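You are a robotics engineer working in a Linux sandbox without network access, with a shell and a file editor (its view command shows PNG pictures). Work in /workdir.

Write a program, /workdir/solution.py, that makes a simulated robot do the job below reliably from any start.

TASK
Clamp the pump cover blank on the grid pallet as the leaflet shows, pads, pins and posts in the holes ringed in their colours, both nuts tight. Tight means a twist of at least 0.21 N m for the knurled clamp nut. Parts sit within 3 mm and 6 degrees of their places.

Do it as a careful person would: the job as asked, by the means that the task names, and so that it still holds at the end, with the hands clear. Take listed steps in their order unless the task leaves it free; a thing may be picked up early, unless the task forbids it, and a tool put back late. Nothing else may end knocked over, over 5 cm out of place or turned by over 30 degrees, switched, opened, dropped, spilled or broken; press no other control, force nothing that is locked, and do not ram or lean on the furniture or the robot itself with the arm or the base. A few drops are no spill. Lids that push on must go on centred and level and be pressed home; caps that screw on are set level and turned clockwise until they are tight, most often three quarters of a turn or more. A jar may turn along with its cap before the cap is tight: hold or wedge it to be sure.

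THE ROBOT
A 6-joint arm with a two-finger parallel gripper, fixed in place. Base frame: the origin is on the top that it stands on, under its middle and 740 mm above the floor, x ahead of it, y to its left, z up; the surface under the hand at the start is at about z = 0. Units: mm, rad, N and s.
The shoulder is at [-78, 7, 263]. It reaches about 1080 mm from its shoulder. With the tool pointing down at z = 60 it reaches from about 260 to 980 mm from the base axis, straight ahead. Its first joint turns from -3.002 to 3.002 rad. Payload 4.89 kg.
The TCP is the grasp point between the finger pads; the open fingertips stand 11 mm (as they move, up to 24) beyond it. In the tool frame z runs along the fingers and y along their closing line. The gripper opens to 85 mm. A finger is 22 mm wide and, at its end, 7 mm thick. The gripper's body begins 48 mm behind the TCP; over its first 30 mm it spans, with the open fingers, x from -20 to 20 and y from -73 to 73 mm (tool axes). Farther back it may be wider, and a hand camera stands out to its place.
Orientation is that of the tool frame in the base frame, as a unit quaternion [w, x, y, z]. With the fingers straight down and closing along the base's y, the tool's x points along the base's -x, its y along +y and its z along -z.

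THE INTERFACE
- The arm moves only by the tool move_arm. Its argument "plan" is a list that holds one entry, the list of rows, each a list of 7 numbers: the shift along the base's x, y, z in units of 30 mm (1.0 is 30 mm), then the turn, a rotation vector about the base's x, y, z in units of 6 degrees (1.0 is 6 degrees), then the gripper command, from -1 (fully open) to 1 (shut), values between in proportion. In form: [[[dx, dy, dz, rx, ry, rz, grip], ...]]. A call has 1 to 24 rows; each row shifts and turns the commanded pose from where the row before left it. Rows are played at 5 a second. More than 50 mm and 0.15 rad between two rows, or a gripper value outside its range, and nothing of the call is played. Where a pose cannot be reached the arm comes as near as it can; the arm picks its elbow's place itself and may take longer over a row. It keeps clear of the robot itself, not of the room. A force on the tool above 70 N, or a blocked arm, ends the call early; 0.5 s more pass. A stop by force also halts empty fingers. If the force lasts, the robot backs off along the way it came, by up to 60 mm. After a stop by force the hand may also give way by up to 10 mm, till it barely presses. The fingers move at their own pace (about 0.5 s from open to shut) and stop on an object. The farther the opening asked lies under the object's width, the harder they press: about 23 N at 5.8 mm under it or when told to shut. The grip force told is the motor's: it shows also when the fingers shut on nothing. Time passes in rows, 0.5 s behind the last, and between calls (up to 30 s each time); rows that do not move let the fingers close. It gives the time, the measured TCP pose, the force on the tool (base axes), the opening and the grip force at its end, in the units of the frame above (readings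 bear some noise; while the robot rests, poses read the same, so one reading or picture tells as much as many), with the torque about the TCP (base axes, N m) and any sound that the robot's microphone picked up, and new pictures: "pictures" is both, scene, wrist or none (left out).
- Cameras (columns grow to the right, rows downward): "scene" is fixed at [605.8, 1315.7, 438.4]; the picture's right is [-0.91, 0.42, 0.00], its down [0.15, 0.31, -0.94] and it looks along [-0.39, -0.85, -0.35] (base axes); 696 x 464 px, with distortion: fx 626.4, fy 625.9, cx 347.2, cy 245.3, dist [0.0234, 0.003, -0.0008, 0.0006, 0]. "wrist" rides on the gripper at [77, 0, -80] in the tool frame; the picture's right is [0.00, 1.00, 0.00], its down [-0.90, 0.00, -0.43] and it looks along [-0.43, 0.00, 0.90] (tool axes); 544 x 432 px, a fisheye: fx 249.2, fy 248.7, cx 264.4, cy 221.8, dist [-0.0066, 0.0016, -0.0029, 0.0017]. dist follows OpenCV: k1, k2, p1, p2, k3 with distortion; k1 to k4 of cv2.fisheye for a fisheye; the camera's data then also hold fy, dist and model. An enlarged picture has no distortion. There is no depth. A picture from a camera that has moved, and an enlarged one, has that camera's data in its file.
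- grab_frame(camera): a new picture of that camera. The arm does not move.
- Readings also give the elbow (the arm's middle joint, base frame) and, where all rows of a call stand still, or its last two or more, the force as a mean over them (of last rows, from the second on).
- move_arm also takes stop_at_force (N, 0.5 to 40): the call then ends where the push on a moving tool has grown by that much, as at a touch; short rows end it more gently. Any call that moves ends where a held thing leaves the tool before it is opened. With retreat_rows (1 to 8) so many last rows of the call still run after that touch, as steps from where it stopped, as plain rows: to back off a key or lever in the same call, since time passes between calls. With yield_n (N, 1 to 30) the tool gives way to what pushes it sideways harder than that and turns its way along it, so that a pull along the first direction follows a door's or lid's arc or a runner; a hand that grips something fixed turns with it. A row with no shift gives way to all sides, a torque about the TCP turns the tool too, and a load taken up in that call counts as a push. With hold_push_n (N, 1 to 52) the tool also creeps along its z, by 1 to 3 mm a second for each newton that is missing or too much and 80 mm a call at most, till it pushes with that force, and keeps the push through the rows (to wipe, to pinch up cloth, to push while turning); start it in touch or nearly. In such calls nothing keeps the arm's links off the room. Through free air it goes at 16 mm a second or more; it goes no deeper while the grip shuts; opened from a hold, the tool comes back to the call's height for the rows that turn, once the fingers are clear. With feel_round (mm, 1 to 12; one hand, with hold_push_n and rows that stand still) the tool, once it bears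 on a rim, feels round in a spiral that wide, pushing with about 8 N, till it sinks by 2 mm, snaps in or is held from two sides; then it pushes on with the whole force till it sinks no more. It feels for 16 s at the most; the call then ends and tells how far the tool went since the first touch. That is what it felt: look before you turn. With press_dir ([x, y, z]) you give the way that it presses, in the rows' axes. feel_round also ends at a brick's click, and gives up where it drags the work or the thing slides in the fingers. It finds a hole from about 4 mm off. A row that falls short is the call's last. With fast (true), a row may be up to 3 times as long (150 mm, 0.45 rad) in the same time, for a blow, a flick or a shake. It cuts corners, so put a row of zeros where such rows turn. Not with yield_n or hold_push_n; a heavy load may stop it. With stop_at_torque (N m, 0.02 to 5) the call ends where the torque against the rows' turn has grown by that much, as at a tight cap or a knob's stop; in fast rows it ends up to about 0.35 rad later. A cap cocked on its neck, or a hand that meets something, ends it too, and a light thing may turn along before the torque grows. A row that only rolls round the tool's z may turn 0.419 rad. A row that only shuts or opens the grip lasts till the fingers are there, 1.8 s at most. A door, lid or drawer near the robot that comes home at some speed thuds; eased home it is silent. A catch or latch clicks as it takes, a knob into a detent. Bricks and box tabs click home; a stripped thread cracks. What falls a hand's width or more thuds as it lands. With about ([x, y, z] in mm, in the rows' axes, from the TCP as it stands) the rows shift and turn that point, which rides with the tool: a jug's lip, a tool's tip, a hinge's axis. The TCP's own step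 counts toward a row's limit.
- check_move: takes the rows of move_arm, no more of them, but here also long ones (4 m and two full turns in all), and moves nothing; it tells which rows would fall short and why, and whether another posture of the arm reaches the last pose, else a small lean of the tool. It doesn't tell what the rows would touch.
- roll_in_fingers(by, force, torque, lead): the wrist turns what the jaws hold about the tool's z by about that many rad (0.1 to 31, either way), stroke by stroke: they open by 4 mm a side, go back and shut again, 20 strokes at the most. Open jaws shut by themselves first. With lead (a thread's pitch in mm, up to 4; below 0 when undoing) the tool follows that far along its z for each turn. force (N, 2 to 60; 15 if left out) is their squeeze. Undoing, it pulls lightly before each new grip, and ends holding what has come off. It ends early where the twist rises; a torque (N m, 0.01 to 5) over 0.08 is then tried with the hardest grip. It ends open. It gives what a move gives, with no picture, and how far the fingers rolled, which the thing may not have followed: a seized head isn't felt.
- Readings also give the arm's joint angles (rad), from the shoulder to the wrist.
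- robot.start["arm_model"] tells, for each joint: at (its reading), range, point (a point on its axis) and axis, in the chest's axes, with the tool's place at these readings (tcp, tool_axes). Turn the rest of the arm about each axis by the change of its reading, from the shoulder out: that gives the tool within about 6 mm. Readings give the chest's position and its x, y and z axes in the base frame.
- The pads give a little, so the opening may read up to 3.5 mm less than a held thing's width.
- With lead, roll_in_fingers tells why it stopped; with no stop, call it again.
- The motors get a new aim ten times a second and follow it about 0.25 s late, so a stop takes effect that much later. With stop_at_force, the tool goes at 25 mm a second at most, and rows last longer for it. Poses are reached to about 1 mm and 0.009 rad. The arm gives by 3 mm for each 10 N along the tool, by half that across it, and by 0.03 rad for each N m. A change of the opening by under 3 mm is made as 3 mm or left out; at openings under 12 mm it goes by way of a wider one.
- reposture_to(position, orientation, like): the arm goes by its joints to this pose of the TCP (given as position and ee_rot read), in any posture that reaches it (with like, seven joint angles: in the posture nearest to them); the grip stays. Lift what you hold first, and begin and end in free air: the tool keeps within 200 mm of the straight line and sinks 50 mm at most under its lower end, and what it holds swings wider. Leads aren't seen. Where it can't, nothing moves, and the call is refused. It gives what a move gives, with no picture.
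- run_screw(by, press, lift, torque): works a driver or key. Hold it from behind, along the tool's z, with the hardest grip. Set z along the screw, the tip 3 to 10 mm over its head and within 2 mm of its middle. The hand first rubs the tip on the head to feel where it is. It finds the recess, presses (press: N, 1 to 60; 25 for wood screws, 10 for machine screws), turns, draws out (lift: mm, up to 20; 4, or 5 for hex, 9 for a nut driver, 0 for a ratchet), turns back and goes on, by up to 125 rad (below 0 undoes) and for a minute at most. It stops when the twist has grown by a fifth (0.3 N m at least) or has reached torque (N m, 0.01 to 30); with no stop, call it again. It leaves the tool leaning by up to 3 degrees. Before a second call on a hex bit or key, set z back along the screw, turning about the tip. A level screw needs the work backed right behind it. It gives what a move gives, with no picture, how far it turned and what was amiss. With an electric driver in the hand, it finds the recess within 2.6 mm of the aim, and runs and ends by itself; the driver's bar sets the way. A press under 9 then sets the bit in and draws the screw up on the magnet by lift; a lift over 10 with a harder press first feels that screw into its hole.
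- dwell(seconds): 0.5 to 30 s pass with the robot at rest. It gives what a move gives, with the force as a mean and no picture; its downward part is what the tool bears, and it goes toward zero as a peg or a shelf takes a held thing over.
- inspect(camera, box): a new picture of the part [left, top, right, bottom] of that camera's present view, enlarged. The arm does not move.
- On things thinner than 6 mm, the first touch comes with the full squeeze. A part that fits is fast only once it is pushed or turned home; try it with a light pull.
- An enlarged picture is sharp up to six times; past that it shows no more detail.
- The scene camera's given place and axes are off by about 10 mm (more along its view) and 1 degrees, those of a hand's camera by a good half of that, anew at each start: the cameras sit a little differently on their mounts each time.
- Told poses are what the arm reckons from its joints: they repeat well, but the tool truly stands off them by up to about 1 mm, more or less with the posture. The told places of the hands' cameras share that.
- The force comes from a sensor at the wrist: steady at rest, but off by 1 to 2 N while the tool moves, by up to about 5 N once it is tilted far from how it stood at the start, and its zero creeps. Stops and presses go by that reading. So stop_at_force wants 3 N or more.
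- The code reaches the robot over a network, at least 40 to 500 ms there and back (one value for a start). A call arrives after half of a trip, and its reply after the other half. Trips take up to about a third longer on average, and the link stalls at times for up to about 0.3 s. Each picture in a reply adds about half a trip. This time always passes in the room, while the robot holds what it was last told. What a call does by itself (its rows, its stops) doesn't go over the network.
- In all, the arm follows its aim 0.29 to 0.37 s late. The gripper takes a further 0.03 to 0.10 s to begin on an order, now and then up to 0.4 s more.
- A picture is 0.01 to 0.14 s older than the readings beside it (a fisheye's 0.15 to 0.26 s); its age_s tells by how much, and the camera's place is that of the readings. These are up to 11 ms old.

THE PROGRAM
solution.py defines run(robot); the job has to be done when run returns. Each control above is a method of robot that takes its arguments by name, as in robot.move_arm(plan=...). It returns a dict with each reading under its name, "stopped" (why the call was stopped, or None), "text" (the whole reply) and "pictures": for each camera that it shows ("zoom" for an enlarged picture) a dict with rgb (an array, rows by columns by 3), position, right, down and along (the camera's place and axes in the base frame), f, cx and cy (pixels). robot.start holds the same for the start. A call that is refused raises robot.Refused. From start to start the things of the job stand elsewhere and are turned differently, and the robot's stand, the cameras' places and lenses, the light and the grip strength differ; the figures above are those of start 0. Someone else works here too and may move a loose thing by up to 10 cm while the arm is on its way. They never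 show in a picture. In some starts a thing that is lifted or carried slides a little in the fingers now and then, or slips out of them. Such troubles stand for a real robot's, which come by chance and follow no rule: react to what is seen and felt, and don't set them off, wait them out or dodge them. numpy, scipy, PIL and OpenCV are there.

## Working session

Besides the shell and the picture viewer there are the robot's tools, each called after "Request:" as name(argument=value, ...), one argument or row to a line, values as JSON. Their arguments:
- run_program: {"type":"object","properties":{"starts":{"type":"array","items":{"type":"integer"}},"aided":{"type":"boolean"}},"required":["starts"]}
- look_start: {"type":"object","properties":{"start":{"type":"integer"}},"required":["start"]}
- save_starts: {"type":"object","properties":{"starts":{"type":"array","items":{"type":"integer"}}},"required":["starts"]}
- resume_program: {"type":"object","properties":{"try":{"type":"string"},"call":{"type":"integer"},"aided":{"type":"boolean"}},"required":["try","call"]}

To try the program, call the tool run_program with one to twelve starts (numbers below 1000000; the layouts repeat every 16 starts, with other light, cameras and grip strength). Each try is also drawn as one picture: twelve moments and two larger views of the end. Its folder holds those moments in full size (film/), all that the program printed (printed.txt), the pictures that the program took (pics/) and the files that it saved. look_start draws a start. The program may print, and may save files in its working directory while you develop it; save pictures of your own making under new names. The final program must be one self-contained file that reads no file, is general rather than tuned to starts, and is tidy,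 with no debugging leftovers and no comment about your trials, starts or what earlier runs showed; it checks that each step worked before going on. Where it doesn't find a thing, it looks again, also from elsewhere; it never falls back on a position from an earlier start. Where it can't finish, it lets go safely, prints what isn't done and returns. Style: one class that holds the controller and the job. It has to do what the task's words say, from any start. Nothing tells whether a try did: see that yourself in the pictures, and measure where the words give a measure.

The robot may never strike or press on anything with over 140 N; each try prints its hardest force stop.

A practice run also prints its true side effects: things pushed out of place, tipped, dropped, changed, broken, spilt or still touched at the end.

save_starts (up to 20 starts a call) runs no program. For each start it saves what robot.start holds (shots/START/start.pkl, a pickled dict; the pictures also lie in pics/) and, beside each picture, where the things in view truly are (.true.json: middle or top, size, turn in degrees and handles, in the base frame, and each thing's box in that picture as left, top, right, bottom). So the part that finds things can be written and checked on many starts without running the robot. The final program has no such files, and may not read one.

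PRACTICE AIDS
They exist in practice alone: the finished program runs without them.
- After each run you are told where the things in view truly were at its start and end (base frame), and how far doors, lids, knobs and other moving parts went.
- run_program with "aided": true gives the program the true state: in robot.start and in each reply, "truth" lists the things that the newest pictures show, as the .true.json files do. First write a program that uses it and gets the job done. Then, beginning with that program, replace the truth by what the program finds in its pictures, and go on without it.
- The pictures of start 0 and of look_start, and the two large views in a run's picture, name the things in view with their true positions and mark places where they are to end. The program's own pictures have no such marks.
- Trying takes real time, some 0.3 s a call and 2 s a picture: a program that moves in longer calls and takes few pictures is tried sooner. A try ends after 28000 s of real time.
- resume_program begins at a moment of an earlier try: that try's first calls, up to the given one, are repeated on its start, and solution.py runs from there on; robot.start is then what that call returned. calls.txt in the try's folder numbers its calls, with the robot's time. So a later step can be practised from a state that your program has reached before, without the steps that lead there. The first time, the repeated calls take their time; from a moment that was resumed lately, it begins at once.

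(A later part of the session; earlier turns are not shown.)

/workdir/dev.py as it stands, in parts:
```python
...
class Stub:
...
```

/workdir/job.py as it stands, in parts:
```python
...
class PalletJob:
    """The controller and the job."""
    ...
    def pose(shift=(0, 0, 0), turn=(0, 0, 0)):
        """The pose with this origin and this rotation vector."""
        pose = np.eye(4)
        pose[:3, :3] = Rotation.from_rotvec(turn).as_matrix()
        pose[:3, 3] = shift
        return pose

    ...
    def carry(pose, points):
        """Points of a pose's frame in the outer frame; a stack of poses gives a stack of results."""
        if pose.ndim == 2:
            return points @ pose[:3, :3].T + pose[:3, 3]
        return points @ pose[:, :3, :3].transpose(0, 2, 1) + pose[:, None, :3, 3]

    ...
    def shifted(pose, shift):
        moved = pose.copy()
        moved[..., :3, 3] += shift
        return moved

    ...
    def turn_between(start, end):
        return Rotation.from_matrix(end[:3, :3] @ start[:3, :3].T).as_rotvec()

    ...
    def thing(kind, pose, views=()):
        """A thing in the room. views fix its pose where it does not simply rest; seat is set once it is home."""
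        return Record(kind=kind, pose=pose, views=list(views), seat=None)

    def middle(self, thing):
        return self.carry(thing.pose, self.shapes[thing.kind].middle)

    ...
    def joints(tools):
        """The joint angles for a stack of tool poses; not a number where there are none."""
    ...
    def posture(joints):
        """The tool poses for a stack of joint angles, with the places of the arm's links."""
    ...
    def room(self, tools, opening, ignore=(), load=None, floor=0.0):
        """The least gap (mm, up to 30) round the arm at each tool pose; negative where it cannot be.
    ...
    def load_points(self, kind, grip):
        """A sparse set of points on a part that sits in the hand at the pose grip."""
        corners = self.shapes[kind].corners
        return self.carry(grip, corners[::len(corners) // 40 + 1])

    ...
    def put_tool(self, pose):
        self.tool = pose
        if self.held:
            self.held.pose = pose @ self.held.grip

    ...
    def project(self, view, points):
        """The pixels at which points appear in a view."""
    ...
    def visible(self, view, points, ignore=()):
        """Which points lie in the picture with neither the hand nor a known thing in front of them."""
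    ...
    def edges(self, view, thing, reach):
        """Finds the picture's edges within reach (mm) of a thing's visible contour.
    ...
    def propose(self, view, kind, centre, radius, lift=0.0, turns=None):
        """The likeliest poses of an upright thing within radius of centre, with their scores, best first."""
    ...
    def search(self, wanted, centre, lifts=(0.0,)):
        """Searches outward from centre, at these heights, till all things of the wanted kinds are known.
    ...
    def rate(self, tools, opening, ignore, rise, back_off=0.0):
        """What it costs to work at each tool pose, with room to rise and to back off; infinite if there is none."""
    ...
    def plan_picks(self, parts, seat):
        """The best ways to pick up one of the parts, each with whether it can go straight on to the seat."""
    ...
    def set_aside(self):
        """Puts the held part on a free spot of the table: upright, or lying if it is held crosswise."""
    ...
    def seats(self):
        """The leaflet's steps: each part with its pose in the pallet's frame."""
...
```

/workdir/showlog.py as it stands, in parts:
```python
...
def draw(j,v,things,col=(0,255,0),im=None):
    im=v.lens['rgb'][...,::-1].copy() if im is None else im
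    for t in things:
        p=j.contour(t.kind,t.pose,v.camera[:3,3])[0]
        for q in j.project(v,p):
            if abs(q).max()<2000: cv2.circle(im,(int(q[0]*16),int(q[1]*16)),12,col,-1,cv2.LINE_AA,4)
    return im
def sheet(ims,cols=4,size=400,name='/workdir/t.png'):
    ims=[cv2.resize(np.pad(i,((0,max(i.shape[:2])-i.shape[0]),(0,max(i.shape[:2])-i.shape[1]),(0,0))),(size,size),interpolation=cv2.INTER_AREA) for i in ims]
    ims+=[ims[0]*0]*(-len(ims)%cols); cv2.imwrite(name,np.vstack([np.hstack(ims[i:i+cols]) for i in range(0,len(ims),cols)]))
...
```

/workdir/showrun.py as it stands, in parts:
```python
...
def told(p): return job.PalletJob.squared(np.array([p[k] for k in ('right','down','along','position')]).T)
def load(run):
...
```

View /workdir/t.png

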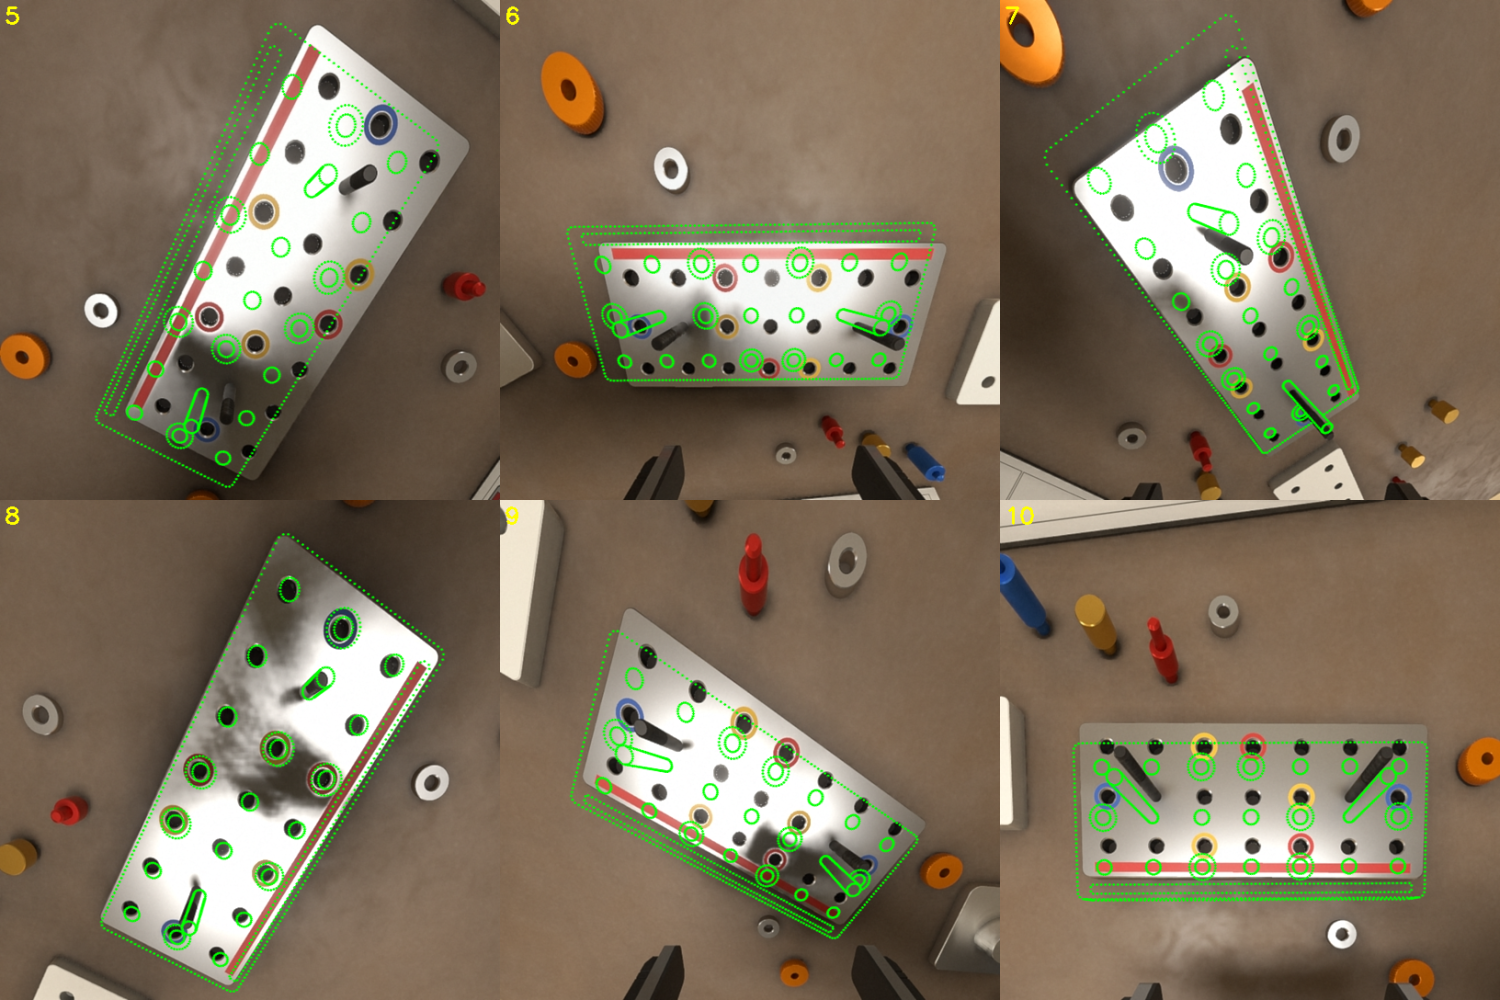

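```bash
cd /workdir; cat > t_cal4.py <<'E'
import sys; from showrun import *
np.set_printoptions(precision=2,suppress=True,linewidth=200)
from scipy.spatial.transform import Rotation as R
from scipy.optimize import least_squares
holes = np.array([(i * 35, j * 35, 18.) for i in (-3, -1, 1, 3) for j in (-1, 1)])
for run in sys.argv[1:]:
    j,at,log=load(run)
    n=[i for i,e in enumerate(log) if not np.allclose(e['fix'],np.eye(4))][0]
    S=[]
    for i in range(n-6,n):
        v=at(i); b=j.pallet.pose=[p for k,p,_,_ in log[n]['things'] if k=='pallet'][0]; v.camera=v.told@log[n]['fix']
        m=j.fit(j.pallet,[v],(10,10,10,.1,.1,.2),reaches=(3,3,2,2,1.5,1,.7))
        S.append((v,j.project(v,j.carry(j.pallet.pose,holes))))
    print(run,'pallet tilt as logged',np.degrees(b[2,:2]))
    for name,free in ('plain',[]),('tilt',[10,11]),('scale',[12]),('both',[10,11,12]):
        idx=list(range(10))+free
        def mis(x):
            g=np.zeros(13); g[idx]=x
            p=b@P(g[:3],(g[10],g[11],g[3])); F=log[n]['fix']@P(g[4:7],g[7:10]); e=[]
            for v,px in S:
                v.camera=v.told@F; c=np.array([v.lens['cx'],v.lens['cy']]); e.append((j.project(v,j.carry(p,holes))-c)*(1+g[12])+c-px)
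            mis.o=p,F,g
            return np.r_[np.ravel(e),2*p[2,3]]
        x=least_squares(mis,np.zeros(len(idx)),x_scale='jac').x; r=mis(x); p,F,g=mis.o
        print('  %-6s rms %.2f'%(name,r.std()),p[:3,3],np.degrees(g[10:12]),'%.4f'%g[12],F[:3,3],np.degrees(R.from_matrix(F[:3,:3]).as_rotvec()))
E
python3 t_cal4.py 018_start3 018_start1 018_start5 018_start13 018_start2 018_start6 2>&1 | tail -60
```

```text
018_start3 pallet tilt as logged [ 0. -0.]
  plain  rms 0.76 [ 497.93 -224.65    1.11] [0. 0.] 0.0000 [ -8.86   5.55 -12.77] [-0.36  0.65 -1.66]
  tilt   rms 0.72 [ 498.03 -224.63    1.01] [ 0.19 -0.52] 0.0000 [ -8.71   5.72 -12.44] [-0.33  0.84 -2.25]
  scale  rms 0.76 [ 497.93 -224.65    1.12] [0. 0.] -0.0011 [ -8.86   5.48 -12.58] [-0.38  0.65 -1.67]
  both   rms 0.71 [ 498.04 -224.62    1.03] [ 0.18 -0.52] -0.0019 [ -8.72   5.6  -12.11] [-0.36  0.85 -2.27]
018_start1 pallet tilt as logged [ 0. -0.]
  plain  rms 0.19 [ 450.56 -175.38    0.05] [0. 0.] 0.0000 [7.18 4.76 1.77] [ 0.35 -0.19  0.66]
  tilt   rms 0.19 [ 450.56 -175.35    0.05] [-0.13 -0.05] 0.0000 [7.18 4.76 1.78] [ 0.35 -0.19  0.68]
  scale  rms 0.19 [ 450.55 -175.38    0.05] [0. 0.] 0.0002 [7.19 4.78 1.73] [ 0.35 -0.19  0.66]
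  both   rms 0.19 [ 450.56 -175.35    0.05] [-0.13 -0.05] 0.0003 [7.18 4.78 1.73] [ 0.35 -0.19  0.68]
018_start5 pallet tilt as logged [-0. -0.]
  plain  rms 0.24 [ 174.89 -501.14    0.24] [0. 0.] 0.0000 [ 4.06  5.01 14.36] [-0.62 -0.74  0.05]
  tilt   rms 0.24 [ 174.89 -501.15    0.24] [-0.    0.02] 0.0000 [ 4.06  5.   14.36] [-0.62 -0.75  0.06]
  scale  rms 0.24 [ 174.9  -501.15    0.24] [0. 0.] -0.0012 [ 4.05  4.9  14.53] [-0.65 -0.73  0.02]
  both   rms 0.24 [ 174.9  -501.15    0.25] [0.01 0.01] -0.0012 [ 4.04  4.89 14.53] [-0.65 -0.73  0.03]
018_start13 pallet tilt as logged [-0. -0.]
  plain  rms 0.22 [ 400.93 -224.71    0.13] [0. 0.] 0.0000 [-1.17  1.92  3.33] [-0.37  0.39 -0.41]
  tilt   rms 0.22 [ 400.93 -224.68    0.13] [-0.11 -0.  ] 0.0000 [-1.17  1.91  3.33] [-0.37  0.38 -0.39]
  scale  rms 0.22 [ 400.93 -224.71    0.11] [0. 0.] 0.0012 [-1.17  1.99  3.15] [-0.35  0.39 -0.42]
  both   rms 0.22 [ 400.93 -224.68    0.11] [-0.11 -0.  ] 0.0011 [-1.17  1.98  3.15] [-0.35  0.38 -0.4 ]
018_start2 pallet tilt as logged [0. 0.]
  plain  rms 0.20 [ 500.09 -175.26   -0.05] [0. 0.] 0.0000 [  5.48   2.61 -12.42] [ 0.13  0.05 -0.33]
  tilt   rms 0.20 [ 500.1  -175.24   -0.05] [-0.07 -0.01] 0.0000 [  5.47   2.6  -12.42] [ 0.13  0.04 -0.31]
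  scale  rms 0.20 [ 500.1  -175.26   -0.04] [0. 0.] -0.0005 [  5.47   2.57 -12.33] [ 0.12  0.04 -0.32]
  both   rms 0.20 [ 500.1  -175.25   -0.04] [-0.07 -0.01] -0.0005 [  5.46   2.57 -12.33] [ 0.12  0.04 -0.3 ]
018_start6 pallet tilt as logged [ 0. -0.]
  plain  rms 0.18 [ 499.49 -125.35    0.04] [0. 0.] 0.0000 [ 0.98 -4.49 -4.89] [-0.2   0.27  0.09]
  tilt   rms 0.18 [ 499.5  -125.3     0.05] [-0.19  0.05] 0.0000 [ 0.96 -4.49 -4.91] [-0.2   0.25  0.15]
  scale  rms 0.18 [ 499.49 -125.34    0.04] [0. 0.] 0.0003 [ 0.98 -4.47 -4.94] [-0.19  0.27  0.08]
  both   rms 0.18 [ 499.5  -125.3     0.05] [-0.19  0.05] 0.0001 [ 0.96 -4.49 -4.92] [-0.2   0.25  0.14]
```

```bash
cd /workdir && cut -c1-150 runs/018_start1/trace.txt | sed -n 20,75p; grep -h "add " runs/016_start4/trace.txt runs/018_start13/trace.txt | cut -c1-110 | head -32
```

```text
[  85    193s  165r]   refused way to [-38.31 222.47 307.94]
[  86    193s  166r]   refused way to [-38.31 222.47 307.94]
[  87    193s  166r]   refused way to [-34.22 239.63 300.79]
[  88    193s  166r]   refused way to [-34.22 239.63 300.79]
[  89    193s  167r]   refused way to [-21.57 251.92 293.62]
[  90    193s  167r]   refused way to [-21.57 251.92 293.62]
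[  91    193s  167r]   refused way to [-32.74 205.02 313.15]
[  92    193s  168r]   refused way to [-32.74 205.02 313.15]
[ 135    302s  272r] mount pad 
[ 140    314s  279r]   fit pad pic38 m=0.93 moved [-2.17  1.84 -0.02] [ 0. -0. -0.] err [ 0.92 -0.1   0.42] tilt 0
[ 142    320s  283r]   touch False left [0. 0. 0.] F [0.1, 0.7, 0.0] w 32.3 
[ 143    322s  284r]   shut w 20.0 lean 0.0 at [570.  -22.9  40.3]
[ 147    328s  292r]   grip [0. 0. 0.] [0. 0. 0.] err [0.39 0.39 1.03] tilt 0
[ 147    328s  292r]   fit pallet pic39 m=0.71 moved [0.85 0.01 0.  ] [ 0. -0. -0.] err [ 1.46 -0.37  0.31] tilt 0
[ 149    334s  299r]   touch True left [-0.24  0.52  6.21] F [0.3, 1.1, 0.0] w 19.6 
[ 153    339s  304r]   fit pad pic40 m=0.83 moved [ 0.47 -0.33  0.02] [ 0.04  0.01 -0.  ] err [ 1.24 -1.36  0.53] tilt 0
[ 153    339s  304r] mount pad 
[ 158    346s  310r]   fit pad pic41 m=0.85 moved [ 2.32  0.36 -0.1 ] [ 0.   -0.01 -0.  ] err [ 0.72 -1.17  0.34] tilt 0
[ 160    352s  314r]   touch False left [0. 0. 0.] F [0.6, 1.0, 0.4] w 31.7 
[ 161    354s  315r]   shut w 20.0 lean 0.0 at [ 518.3 -272.8   40.4]
[ 165    360s  322r]   SLID [ 2.55  0.03 -3.88] [ 0.   -0.82  0.  ] err [-2.12 -0.44  4.68] tilt 1
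[ 165    360s  322r]   fit pallet pic42 m=0.73 moved [-0.81  0.12 -0.01] [0. 0. 0.] err [ 0.65 -0.25  0.3 ] tilt 0
[ 167    364s  326r]   touch True left [ 0.3  -0.61 22.24] F [0.6, 0.8, 0.4] w 20.0 e
[ 168    370s  333r]   feel [ -3.2   0.9 -11.9] stopped in row 5: it sank and bears again, or is held from two sides; the commanded pose is now the me
[ 169    370s  335r]   grip [0. 0. 0.] [0. 0. 0.] err [-1.58 -0.17  4.86] tilt 1
[ 170    373s  338r]   !! lower_onto RuntimeError('no free way leads there')
[ 170    373s  338r] recover pad 
[ 171    374s  339r]   set_aside
[ 174    378s  344r]     grip [0. 0. 0.] [0. 0. 0.] err [-2.27  0.23  4.93] tilt 0
[ 176    381s  347r]     touch True left [-0.03 -0.1  30.99] F [1.1, 0.2, 0.4] w 20.0 e
[ 179    386s  350r]   search  
[ 179    386s  350r] mount pad 
[ 184    393s  357r]   fit pad pic45 m=0.36 moved [ 1.85 -1.05 -0.01] [-0. -0. -0.] err [  0.2   -1.02 -16.56] tilt 0
[ 184    393s  357r]   !! look_again RuntimeError('the pad is no longer where it was')
[ 184    393s  357r] recover pad 
[ 184    393s  357r]   search  
[ 187    397s  363r]     add holder [ 709.85 -201.25    8.57] 
[ 187    397s  363r]     add pad [ 652.43 -188.83   34.43] err [0.43 0.17 1.43] tilt 0
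[ 187    397s  364r] mount pad 
[ 192    408s  371r]   fit pad pic47 m=0.91 moved [-0.42 -1.91 -0.05] [-0. -0.  0.] err [ 0.29 -0.85  0.42] tilt 0
[ 194    414s  374r]   touch False left [0. 0. 0.] F [0.3, 1.3, -0.2] w 31.7 
[ 195    416s  376r]   shut w 19.6 lean 0.0 at [ 719.3 -331.9   40.3]
[ 199    422s  383r]   SLID [ 3.47  0.03 -3.94] [-0.01  1.35  0.  ] err [-2.85  0.94  4.13] tilt 1
[ 199    422s  383r]   fit pallet pic48 m=0.78 moved [-0.59 -0.31 -0.01] [ 0.    0.   -0.02] err [ 0.06 -0.56  0.29] tilt 0
[ 201    427s  388r]   touch True left [ 0.62 -0.32 21.7 ] F [0.5, 0.8, 0.3] w 19.6 e
[ 202    435s  399r]   feel [ -3.4   2.  -12. ] stopped in row 5: it sank and bears again, or is held from two sides; the commanded pose is now the me
[ 203    435s  401r]   grip [0. 0. 0.] [0. 0. 0.] err [-2.19  0.58  4.16] tilt 0
[ 204    438s  404r]   !! lower_onto RuntimeError('no free way leads there')
[ 204    438s  404r] recover pad 
[ 205    440s  405r]   set_aside
[ 208    442s  410r]     grip [0. 0. 0.] [0. 0. 0.] err [-2.2  0.9  4.4] tilt 0
[ 210    447s  414r]     touch True left [-0.09 -0.31 13.64] F [0.5, 0.6, 0.7] w 19.6 e
[ 213    452s  418r]   search  
[ 213    452s  418r] mount pad 
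[ 218    459s  424r]   fit pad pic51 m=0.87 moved [ 2.7  -1.88 -0.07] [-0. -0. -0.] err [ 0.14 -1.37  0.38] tilt 0
[ 220    465s  427r]   touch False left [0. 0. 0.] F [-0.3, 1.0, 0.3] w 31.7 
[  36     60s   85r]   add washer [371.68 299.07   4.84] err [ 1.68  0.07 -0.16] tilt 0
[  36     60s   85r]   add washer [590.15 122.55   4.84] err [ 1.15 -0.45 -0.16] tilt 0
[  36     60s   85r]   add pad [649.1  239.82  16.43] err [ 2.1  -0.18  0.43] tilt 0
[  36     60s   85r]   add pad [626.06 155.93  16.43] err [ 1.06 -0.07  0.43] tilt 0
[  39     68s   96r]   add holder [644.66 361.6    8.51] 
[  39     68s   96r]   add pad [756.26 504.72  16.43] err [1.26 1.72 0.43] tilt 0
[  39     68s   96r]   add post [681.05 265.72  25.74] err [ 0.05  0.72 -0.26] tilt 0
[  39     68s   96r]   add post [673.13 196.41  25.74] err [ 0.13  1.41 -0.26] tilt 0
[  39     68s   96r]   add pin [788.97 292.36  23.74] err [ 0.97  0.36 -0.26] tilt 0
[  48     81s  114r]     add pin [609.87 527.89  23.17] err [-0.13 -0.11 -0.83] tilt 0
[  52     93s  129r]   add arm [ 174.66 -140.9     7.99] err [ 0.66  0.1  -0.01] tilt 0
[  52     93s  129r]   add arm [326.31 -24.05   7.99] err [ 0.31 -1.05 -0.01] tilt 0
[  52     93s  129r]   add nut [397.58 -75.64   8.23] err [ 1.58 -1.64  1.23] tilt 0
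[  52     93s  129r]   add nut [ 289.36 -170.39    8.25] err [ 0.36 -1.39  1.25] tilt 0
[  63    114s  152r]   add blank [197.19 127.95  16.93] err [ 0.19 -0.05 -0.07] tilt 0
[ 258    458s  481r]     add arm [229.28 -66.43   7.99] err [ 0.28 -0.43 -0.01] tilt 0
[  40     78s   66r]   add blank [ 197.09 -178.44   16.95] err [ 1.09 -0.44 -0.05] tilt 0
[  40     78s   66r]   add washer [ 373.95 -338.59    4.84] err [ 0.95 -0.59 -0.16] tilt 0
[  40     78s   66r]   add pin [ 454.54 -125.76   23.74] err [ 0.54  0.24 -0.26] tilt 0
[  40     78s   66r]   add nut [ 492.98 -389.89    8.24] err [0.98 0.11 1.24] tilt 0
[  40     78s   66r]   add nut [ 204.33 -293.54    8.23] err [ 1.33 -0.54  1.23] tilt 0
[  40     78s   66r]   add pin [ 404.33 -386.74   23.74] err [ 1.33  0.26 -0.26] tilt 0
[  40     78s   66r]   add post [ 577.88 -359.28   25.74] err [ 1.88 -0.28 -0.26] tilt 0
[  43     84s   73r]   add arm [ -52.1  -277.06    8.02] err [-0.1  -0.06  0.02] tilt 0
[  43     84s   73r]   add arm [  83.56 -263.62    7.99] err [ 0.56 -0.62 -0.01] tilt 0
[  43     84s   73r]   add washer [ 221.04 -426.97    4.85] err [ 1.04  0.03 -0.15] tilt 0
[  47     96s   82r]   add holder [ 661.82 -249.83    8.51] 
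[  47     96s   82r]   add pad [584.82 -69.07  16.42] err [ 0.82 -0.07  0.42] tilt 0
[  50    102s   90r]   add pad [ 661.58 -352.02   16.43] err [ 0.58 -0.02  0.43] tilt 0
[  50    102s   90r]   add pad [ 833.85 -268.23   16.43] err [1.85 0.77 0.43] tilt 0
[  50    102s   90r]   add post [ 755.15 -333.29   25.74] err [ 1.15  0.71 -0.26] tilt 0
```

```bash
cd /workdir && cat > t_cal5.py <<'E'
import sys; from showrun import *
np.set_printoptions(precision=2,suppress=True,linewidth=200)
from scipy.spatial.transform import Rotation as R
from scipy.optimize import least_squares
holes = np.array([(i * 35, j * 35, 18.) for i in (-3, -1, 1, 3) for j in (-1, 1)])
def gather(run):
    j,at,log=load(run)
    n=[i for i,e in enumerate(log) if not np.allclose(e['fix'],np.eye(4))][0]
    T=[t for e in log for t in e['truth'] or [] if 'grid' in t['name']][0]; true=thing(T).pose
    S=[]; b=[p for k,p,_,_ in log[n]['things'] if k=='pallet'][0]
    for i in range(n-6,min(len(log),n+70)):
        v=at(i); j.pallet.pose=b; v.camera=v.told@log[n]['fix']
        if j.visible(v,j.carry(b,holes),[j.pallet]).sum()<6: continue
        m=j.fit(j.pallet,[v],(10,10,10,.1,.1,.2),reaches=(5,4,3,3,2,2,1.5,1,.7))
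        if m>0.72: S.append(Record(i=i,lens={k:x for k,x in v.lens.items() if k!='rgb'},told=v.told,tool=v.tool,px=j.project(v,j.carry(j.pallet.pose,holes)),cal=i<n))
    return Record(S=S,true=true,b=b,fix=log[n]['fix'])
if __name__=='__main__':
    pickle.dump({r:gather(r) for r in sys.argv[1:]},open('cal5.pkl','wb'))
E
python3 t_cal5.py 018_start3 018_start1 018_start5 018_start13 018_start2 018_start6
cat > t_cal6.py <<'E'
from t_cal5 import *
j=job.PalletJob(Stub(0))
D=pickle.load(open('cal5.pkl','rb'))
for run,d in D.items():
    print(run,len(d.S),'yaw err',np.degrees(j.turn_between(d.true,d.b))[2].round(2))
    tools=np.array([s.tool for s in d.S]); q=j.joints(tools)
    for name in 'plain','handtilt','joints':
        def mis(x):
            F=d.fix@P(x[:3],x[3:6]); p=d.true@P(x[6:9],(0,0,x[9])); e=[]
            if name=='joints': T=j.posture(q+np.r_[0,x[10:14],0]).tools
            for k,s in enumerate(d.S):
                c=s.told
                if name=='handtilt': c=P(s.tool[:3,3],(x[10],x[11],0))@P(-s.tool[:3,3])@c
                if name=='joints': c=T[k]@np.linalg.inv(s.tool)@c
                s.camera=c@F; e.append((j.project(s,j.carry(p,holes))-s.px)*400/s.lens['f'])
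            mis.o=F
            return np.r_[np.ravel(e),x[10:]*1e-3]
        x=least_squares(mis,np.zeros(14),x_scale='jac',loss='soft_l1').x; r=mis(x); F=mis.o
        print('  %-8s rms %.2f'%(name,r.std()),'pallet',x[6:9],np.degrees(x[9]).round(2),'fix',F[:3,3],np.degrees(R.from_matrix(F[:3,:3]).as_rotvec()),np.degrees(x[10:]))
E
python3 t_cal6.py
```

```text
018_start3 20 yaw err 1.84
  plain    rms 0.73 pallet [2.38 0.09 1.69] -0.18 fix [ -6.61   4.42 -13.51] [-0.6  -0.39 -0.12] [0. 0. 0. 0.]
  handtilt rms 0.44 pallet [ 0.3  -0.37  1.37] -0.2 fix [ -8.73   4.28 -13.12] [-0.56 -0.02  0.06] [ 0.13 -0.59  0.    0.  ]
  joints   rms 0.29 pallet [-0.96 -1.13  1.28] -0.04 fix [ -8.71   3.18 -11.94] [-0.62  0.01 -0.1 ] [-0.31  0.28  0.46 -0.4 ]
018_start1 12 yaw err -1.07
  plain    rms 0.34 pallet [-0.52  0.26  0.08] -0.09 fix [7.63 4.63 1.76] [ 0.35  0.05 -0.24] [0. 0. 0. 0.]
  handtilt rms 0.32 pallet [-0.82  0.2   0.07] -0.08 fix [7.52 4.77 1.83] [ 0.38  0.08 -0.24] [ 0.02 -0.09  0.    0.  ]
  joints   rms 0.31 pallet [-0.2   0.65  0.97] -0.1 fix [7.41 4.6  1.62] [ 0.32  0.1  -0.21] [-0.17  0.09  0.04  0.07]
018_start5 10 yaw err -0.33
  plain    rms 0.31 pallet [ 1.1  -0.1   0.34] -0.09 fix [ 4.02  4.8  14.11] [-0.68 -0.65 -0.16] [0. 0. 0. 0.]
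  handtilt rms 0.30 pallet [ 1.09 -0.31  0.34] -0.08 fix [ 3.98  4.62 14.05] [-0.72 -0.63 -0.17] [0.   0.07 0.   0.  ]
  joints   rms 0.28 pallet [ 0.81 -0.58  0.6 ] -0.1 fix [ 3.82  4.73 13.87] [-0.72 -0.6  -0.14] [-0.04  0.06  0.03  0.07]
018_start13 10 yaw err 0.1
  plain    rms 0.29 pallet [-0.89 -0.15  0.17] -0.01 fix [-1.34  2.21  3.46] [-0.31  0.38 -0.27] [0. 0. 0. 0.]
  handtilt rms 0.26 pallet [-0.79  0.17  0.2 ] -0.01 fix [-1.37  1.99  3.4 ] [-0.36  0.39 -0.27] [-0.11  0.03  0.    0.  ]
  joints   rms 0.25 pallet [-0.11 -0.33  0.95] -0.0 fix [-1.47  2.36  2.94] [-0.34  0.41 -0.27] [-0.14  0.13  0.05  0.07]
018_start2 13 yaw err 0.48
  plain    rms 0.26 pallet [-0.22  0.32 -0.15] 0.09 fix [  5.22   2.13 -12.45] [ 0.02 -0.03  0.05] [0. 0. 0. 0.]
  handtilt rms 0.24 pallet [-0.45  0.15 -0.11] 0.09 fix [  5.18   2.41 -12.42] [ 0.08 -0.02  0.06] [ 0.06 -0.07  0.    0.  ]
  joints   rms 0.23 pallet [-0.58  0.02  0.19] 0.11 fix [  5.28   2.25 -12.23] [ 0.08 -0.04  0.02] [-0.09  0.02 -0.02 -0.07]
018_start6 9 yaw err 0.23
  plain    rms 0.23 pallet [ 0.44  0.37 -0.05] -0.03 fix [ 0.94 -4.48 -4.78] [-0.2   0.19  0.35] [0. 0. 0. 0.]
  handtilt rms 0.21 pallet [ 0.24  0.31 -0.08] -0.04 fix [ 0.84 -4.42 -4.73] [-0.18  0.2   0.36] [ 0.02 -0.06  0.    0.  ]
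  joints   rms 0.21 pallet [0.39 0.19 0.09] -0.04 fix [ 0.83 -4.5  -4.77] [-0.2   0.2   0.37] [-0.06  0.06  0.05 -0.03]
```

```bash
cd /workdir && cat ed.py && python3 showrun.py 018_start1 "[39,42,48]" pad && cp t.png t2.png && python3 - <<'E'
from showrun import *
j,at,log=load('018_start1')
for i in (39,42,48):
    v=at(i); t=j.held; k=t.pose; closing=j.tool[:3,1]; on=np.cross(closing,UP); ax=np.c_[on,closing,np.cross(on,closing)]
    print(i,j.fit(t,[v],(0.6, 0.2, 0.6, 0.003, 0.015, 0.003), ax, (2, 1.5, 1, 0.7)), (t.pose-k)[:3,3]@ax)
    for x in (0,-5,5):
        for z in (0,-5,5,-10):
            t.pose=j.shifted(k,ax@(x,0,z)); m=j.fit(t,[v],(4, 0.2, 4, 0.003, 0.08, 0.003), ax, (4, 3, 2, 1.5, 1, 0.7, 0.7))
            if m>.5: print('   ',x,z,round(m,2),((t.pose-k)[:3,3]@ax).round(1),end='')
    print()
E
```

```text
def sub(f,a,b):
    f='/workdir/src/'+f; s=open(f).read(); assert s.count(a)==1,(f,a,s.count(a)); open(f,'w').write(s.replace(a,b))
def meth(f,name,new):
    import re
    f='/workdir/src/'+f; s=open(f).read()
    m=re.search(r'(    @staticmethod\n)?    def '+name+r'\(.*?(?=\n    def |\n    @|\n    # ---|\Z)',s,re.S); assert m,name
    open(f,'w').write(s[:m.start()]+(new.strip('\n')+'\n' if new else '')+s[m.end()+(0 if new else 1):])
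39 0.5403455411213669 [-0.09676961  0.02182723 -0.00241907]
    0 0 0.65 [-1.9 -0.1  3. ]    0 5 0.63 [-2.  -0.   4.2]    -5 5 0.65 [-2.7  0.   4.2]
42 0.5188076669690767 [-0.10453518  0.09157037  0.00981126]
    0 0 0.65 [-2.6  0.   4. ]    0 5 0.64 [-3.9  0.   8. ]    -5 5 0.65 [-4.4  0.1  4.6]
48 0.5186401336764879 [-0.14939123 -0.03298377  0.10799493]
    0 0 0.58 [-1.9 -0.   2.3]    0 5 0.54 [-2.9 -0.   7.6]    -5 5 0.57 [-3.2 -0.   3.7]
```

View /workdir/t2.png

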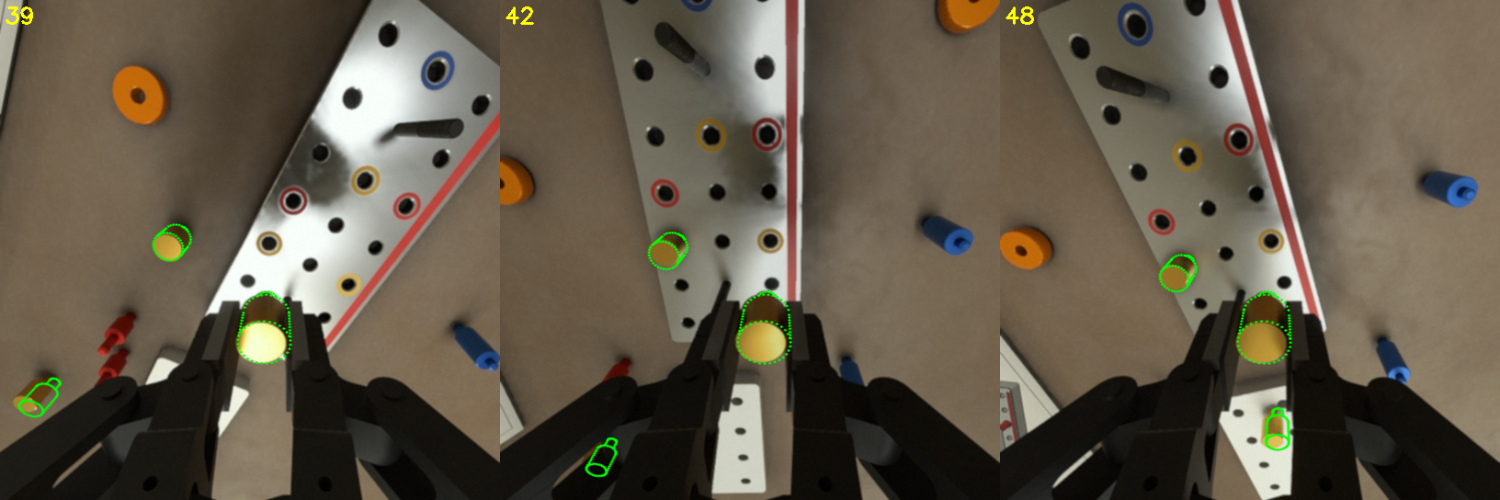

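```bash
cd /workdir && cat t_slide.py; ls runs | tr '\n' ' '; for r in 018_start1 018_start2 018_start3 018_start5 018_start6 018_start13; do echo $r; python3 t_slide.py $r 2.0 | cut -c1-160 | head -8; done; sed -n '/mount post/,$p' runs/018_start2/trace.txt | cut -c1-170 | head -30
```

```text
from dev import *
import glob,sys
np.set_printoptions(precision=1,suppress=True,linewidth=200)
for d in sorted(glob.glob('runs/'+sys.argv[1]+'*')):
    log=pickle.load(open(d+'/log.pkl','rb')); ref=None; out=[]
    for i,e in enumerate(log):
        h=[t for t in e['things'] if t[3]]
        if not h or not e['truth']: ref=None; continue
        k=h[0][0]; T=[x for x in e['truth'] if NAMES.get(x['name'])==k]
        if not T: continue
        x=min(T,key=lambda x:np.linalg.norm(np.array(x['centre'])-e['tool'][:3,3])); loc=job.PalletJob.carry(np.linalg.inv(e['tool']),np.array(x['centre'],float))
        if ref is None: ref=loc
        elif np.linalg.norm(loc-ref)>float(sys.argv[2]): out.append(f"{k}@{i} {loc-ref} t{x['tilt']}")
    print(d[5:],'; '.join(out))
002_start0 003_start12 005_start0 006_start3 007_start0 008_start0 009_start0 010_start0 011_start10 012_start10 012_start13 013_start100 013_start101 013_start102 013_start103 013_start104 013_start105 013_start107 013_start108 013_start96 013_start97 013_start98 013_start99 014_start0 015_start0 015_start2 016_start10 016_start12 016_start13 016_start2 016_start4 016_start8 017_start10 018_start1 018_start13 018_start2 018_start3 018_start5 018_start6 018_start1
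018_start1 
018_start13 
018_start2
018_start2 
018_start3
018_start3 
018_start5
018_start5 
018_start6
018_start6 
018_start13
018_start13 
[ 220    404s  390r] mount post 
[ 225    412s  398r]   fit post pic51 m=0.91 moved [-0.32  0.6   0.05] [-0.    0.01  0.  ] err [ 0.99  0.04 -0.22] tilt 0
[ 227    417s  401r]   touch False left [0. 0. 0.] F [0.3, -0.1, 1.0] w 30.3 
[ 228    419s  403r]   shut w 17.7 lean 0.0 at [806.4 -71.9  48.4]
[ 232    424s  410r]   grip [0. 0. 0.] [0. 0. 0.] err [ 0.6  -0.32  0.25] tilt 1
[ 232    424s  410r]   fit pallet pic52 m=0.86 moved [-0.24 -0.95 -0.  ] [-0.    0.   -0.04] err [ 0.36 -0.49  0.22] tilt 0
[ 234    430s  416r]   touch True left [-0.58 -0.56  6.73] F [-0.2, 0.0, 0.8] w 17.7 
[ 238    434s  423r]   fit post pic53 m=0.85 moved [0.27 0.13 0.09] [-0.02  0.05  0.  ] err [ 0.67  0.5  -0.19] tilt 0
[ 238    434s  423r] mount post 
[ 243    443s  428r]   fit post pic54 m=0.77 moved [-0.86  0.39  0.13] [ 0.   -0.   -0.12] err [-0.65  0.81  0.03] tilt 90
[ 245    448s  431r]   touch False left [0. 0. 0.] F [0.9, 0.2, 0.6] w 29.6 
[ 246    450s  432r]   shut w 17.7 lean 0.0 at [ 756.1 -274.7   26.9]
[ 247    451s  433r]   set_aside
[ 247    451s  433r]     !! set_aside RuntimeError('no free way leads there')
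[ 247    451s  433r] recover post 
[ 247    451s  433r]   set_aside
[ 247    451s  433r]     !! set_aside RuntimeError('no free way leads there')
[ 247    451s  433r] recover post 
[ 247    451s  433r]   set_aside
[ 247    451s  433r]     !! set_aside RuntimeError('no free way leads there')
[ 247    451s  433r] recover post 
[ 247    451s  433r]   set_aside
[ 247    451s  433r]     !! set_aside RuntimeError('no free way leads there')
[ 247    451s  433r] recover post 
[ 247    451s  433r]   set_aside
[ 247    451s  433r]     !! set_aside RuntimeError('no free way leads there')
[ 247    451s  433r] recover post 
[ 247    451s  433r]   set_aside
[ 247    451s  433r]     !! set_aside RuntimeError('no free way leads there')
[ 247    451s  433r] recover post 
```

```bash
cd /workdir && cat > t_err.py <<'E'
import re,sys,glob,numpy as np
for f in sorted(glob.glob(f'runs/{sys.argv[1]}*/trace.txt')):
    kind=None
    for l in open(f):
        m=re.search(r'mount (\w+)',l)
        if m and '!!' not in l: kind=m[1]
        if re.search(r'\] +(grip|SLID) ',l) and 'err' in l:
            e=np.array(re.search(r'err \[(.*?)\]',l)[1].split(),float); e[2]-={'nut':1.25,'pad':.45}.get(kind,0)
            if np.linalg.norm(e)>float(sys.argv[2]) or 'SLID' in l: print(f[5:-10],kind,re.sub(' +',' ',l.strip())[:130])
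E
python3 t_err.py 018_start[2561] 2.2 | grep -v "start1 "; cat > t_aside.py <<'E'
from showrun import *
np.set_printoptions(precision=2,suppress=True,linewidth=200)
j,at,log=load('018_start2'); v=at(54); j.opening=30
seat=[s for k,s in j.seats() if k=='post'][1]
loose=[t for t in j.things if t.kind=='post' and t.seat is None]
p=j.plan_picks(loose,seat)[0]; part=p.part
j.held=part; part.grip=np.linalg.inv(p.hold); part.width=18; j.put_tool(j.shifted(part.pose@p.tool,12*UP)); j.reading=dict(width=17.7)
print(j.tool,part.grip)
def bo(places,rise):
    tools=places@np.linalg.inv(part.grip); c=j.rate(tools,26,[part],rise); print(len(places),np.isfinite(c).sum(),tools[0],j.room(tools,26,[part]).max())
    load=j.load_points('post',part.grip); print('now',j.room(np.array([j.shifted(j.tool,z*UP) for z in (0,10,20,40,60,100)]),17.7,load=load))
    raise SystemExit
j.bring_over=bo; j.set_aside()
E
python3 t_aside.py
```

```text
018_start13 pad [ 62 127s 107r] SLID [-1.44 0.36 1.76] [0.04 1.27 0. ] err [ 1.88 1.48 -1.47] tilt 0
018_start13 arm [ 246 452s 397r] SLID [4.32 0.32 5.51] [ 0.05 1.57 -0.01] err [ 0.69 -0.73 -0.33] tilt 0
018_start2 pad [ 100 198s 193r] SLID [-2.43 0.22 2.07] [ 0.02 1.05 -0. ] err [ 2.5 0.82 -1.87] tilt 0
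018_start2 pad [ 140 266s 253r] SLID [-2.24 0.23 1.44] [-0. 0.19 0. ] err [ 0.32 1.38 -0.79] tilt 1
018_start2 blank [ 214 394s 378r] SLID [-3.62 0.14 8.08] [ 0.01 0.77 -0.04] err [0.3 0.1 0.26] tilt 0
018_start6 pad [ 131 261s 234r] SLID [-3.2 0.4 3.46] [ 0.02 -0.09 -0. ] err [ 0.91 2.08 -3.12] tilt 1
018_start6 pin [ 186 374s 326r] SLID [-4.12 0.35 5.47] [0.01 1.88 0. ] err [ 3.75 1.06 -5.51] tilt 0
018_start6 pin [ 205 418s 369r] SLID [-3.62 0.37 4.76] [0.03 2.21 0. ] err [-0.18 3.14 -5.02] tilt 0
[[  -0.22   -0.98   -0.    756.72]
 [  -0.98    0.22    0.   -274.98]
 [   0.      0.     -1.     38.99]
 [   0.      0.      0.      1.  ]] [[  0.   -0.    1.  -28.2]
 [ -0.   -1.   -0.    0. ]
 [  1.   -0.   -0.   18.1]
 [  0.    0.    0.    1. ]]Traceback (most recent call last):
  File "/workdir/t_aside.py", line 13, in <module>
    j.bring_over=bo; j.set_aside()
                     ~~~~~~~~~~~^^
  File "/workdir/job.py", line 1131, in set_aside
    place = self.bring_over(places, 70)
  File "/workdir/t_aside.py", line 10, in bo
    tools=places@np.linalg.inv(part.grip); c=j.rate(tools,26,[part],rise); print(len(places),np.isfinite(c).sum(),tools[0],j.room(tools,26,[part]).max())
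                                                                                                                  ~~~~~^^^
IndexError: index 0 is out of bounds for axis 0 with size 0
```

```bash
cd /workdir && python3 - <<'E'
from showrun import *
np.set_printoptions(precision=2,suppress=True,linewidth=200)
ims=[]
for run,c in ('018_start1',(710,-200,0)),('018_start3',(760,-250,0)):
    j,at,log=load(run)
    for i in range(11,38 if run[-1]=='1' else 31):
        v=at(i); j.things=[t for t in j.things if t.kind!='holder']
        h=j.thing('holder',P(c)); e=j.edges(v,h,1)
        if e and e.share>.5 and v.told[2,3]>300:
            g=j.propose(v,'holder',np.array(c,float),30)
            if g: h.pose=g[0][1]; m=j.fit(h,[v],job.RESTING,reaches=(2.5,2,1.2,.8)); print(run,i,round(e.share,2),round(float(g[0][0]),2),round(m,2),h.pose[:3,3],j.visible(v,j.middle(h)[None]))
            if len(ims)<(3 if run[-1]=='1' else 4): ims.append(draw(j,v,[h]))
    if run[-1]=='3':
        for i in range(11,31):
            if sum(t[0]=='washer' for t in log[i+1]['things'])>max(2,sum(t[0]=='washer' for t in log[i]['things'])):
                v=at(i); ims.append(draw(j,v,[j.thing(*t[:2]) for t in log[i+1]['things'] if t[0] in('washer','post','pad')]))
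sheet(ims,cols=3,size=500)
E
```

```text
018_start1 11 0.85 0.62 0.61 [ 709.18 -205.02    0.04] [ True]
018_start1 16 0.86 0.59 0.53 [ 707.25 -199.92    0.03] [ True]
018_start1 17 1.0 0.71 0.52 [ 712.44 -198.92    0.04] [ True]
018_start1 20 0.51 0.41 0.5 [ 710.31 -206.39    0.  ] [ True]
018_start1 23 0.77 0.57 0.6 [ 713.81 -200.66    0.02] [ True]
018_start1 26 0.52 0.42 0.51 [ 708.79 -204.28    0.02] [False]
018_start1 28 1.0 0.75 0.51 [ 710.16 -199.99    0.03] [ True]
018_start1 30 0.54 0.37 0.57 [ 714.   -200.76    0.01] [ True]
018_start1 31 0.58 0.45 0.58 [ 711.7  -206.07    0.01] [ True]
018_start3 11 0.68 0.64 0.62 [ 756.44 -242.08    0.02] [ True]
018_start3 16 0.83 0.54 0.47 [ 762.32 -251.81    0.02] [ True]
018_start3 17 1.0 0.72 0.55 [ 752.59 -250.83    0.04] [ True]
018_start3 20 0.53 0.46 0.56 [ 752.56 -241.86    0.01] [ True]
018_start3 24 1.0 0.67 0.38 [ 758.04 -254.19    0.03] [ True]
018_start3 28 1.0 0.79 0.67 [ 749.84 -243.81   -0.01] [ True]
018_start3 30 0.93 0.76 0.64 [ 750.45 -253.76   -0.02] [ True]
```

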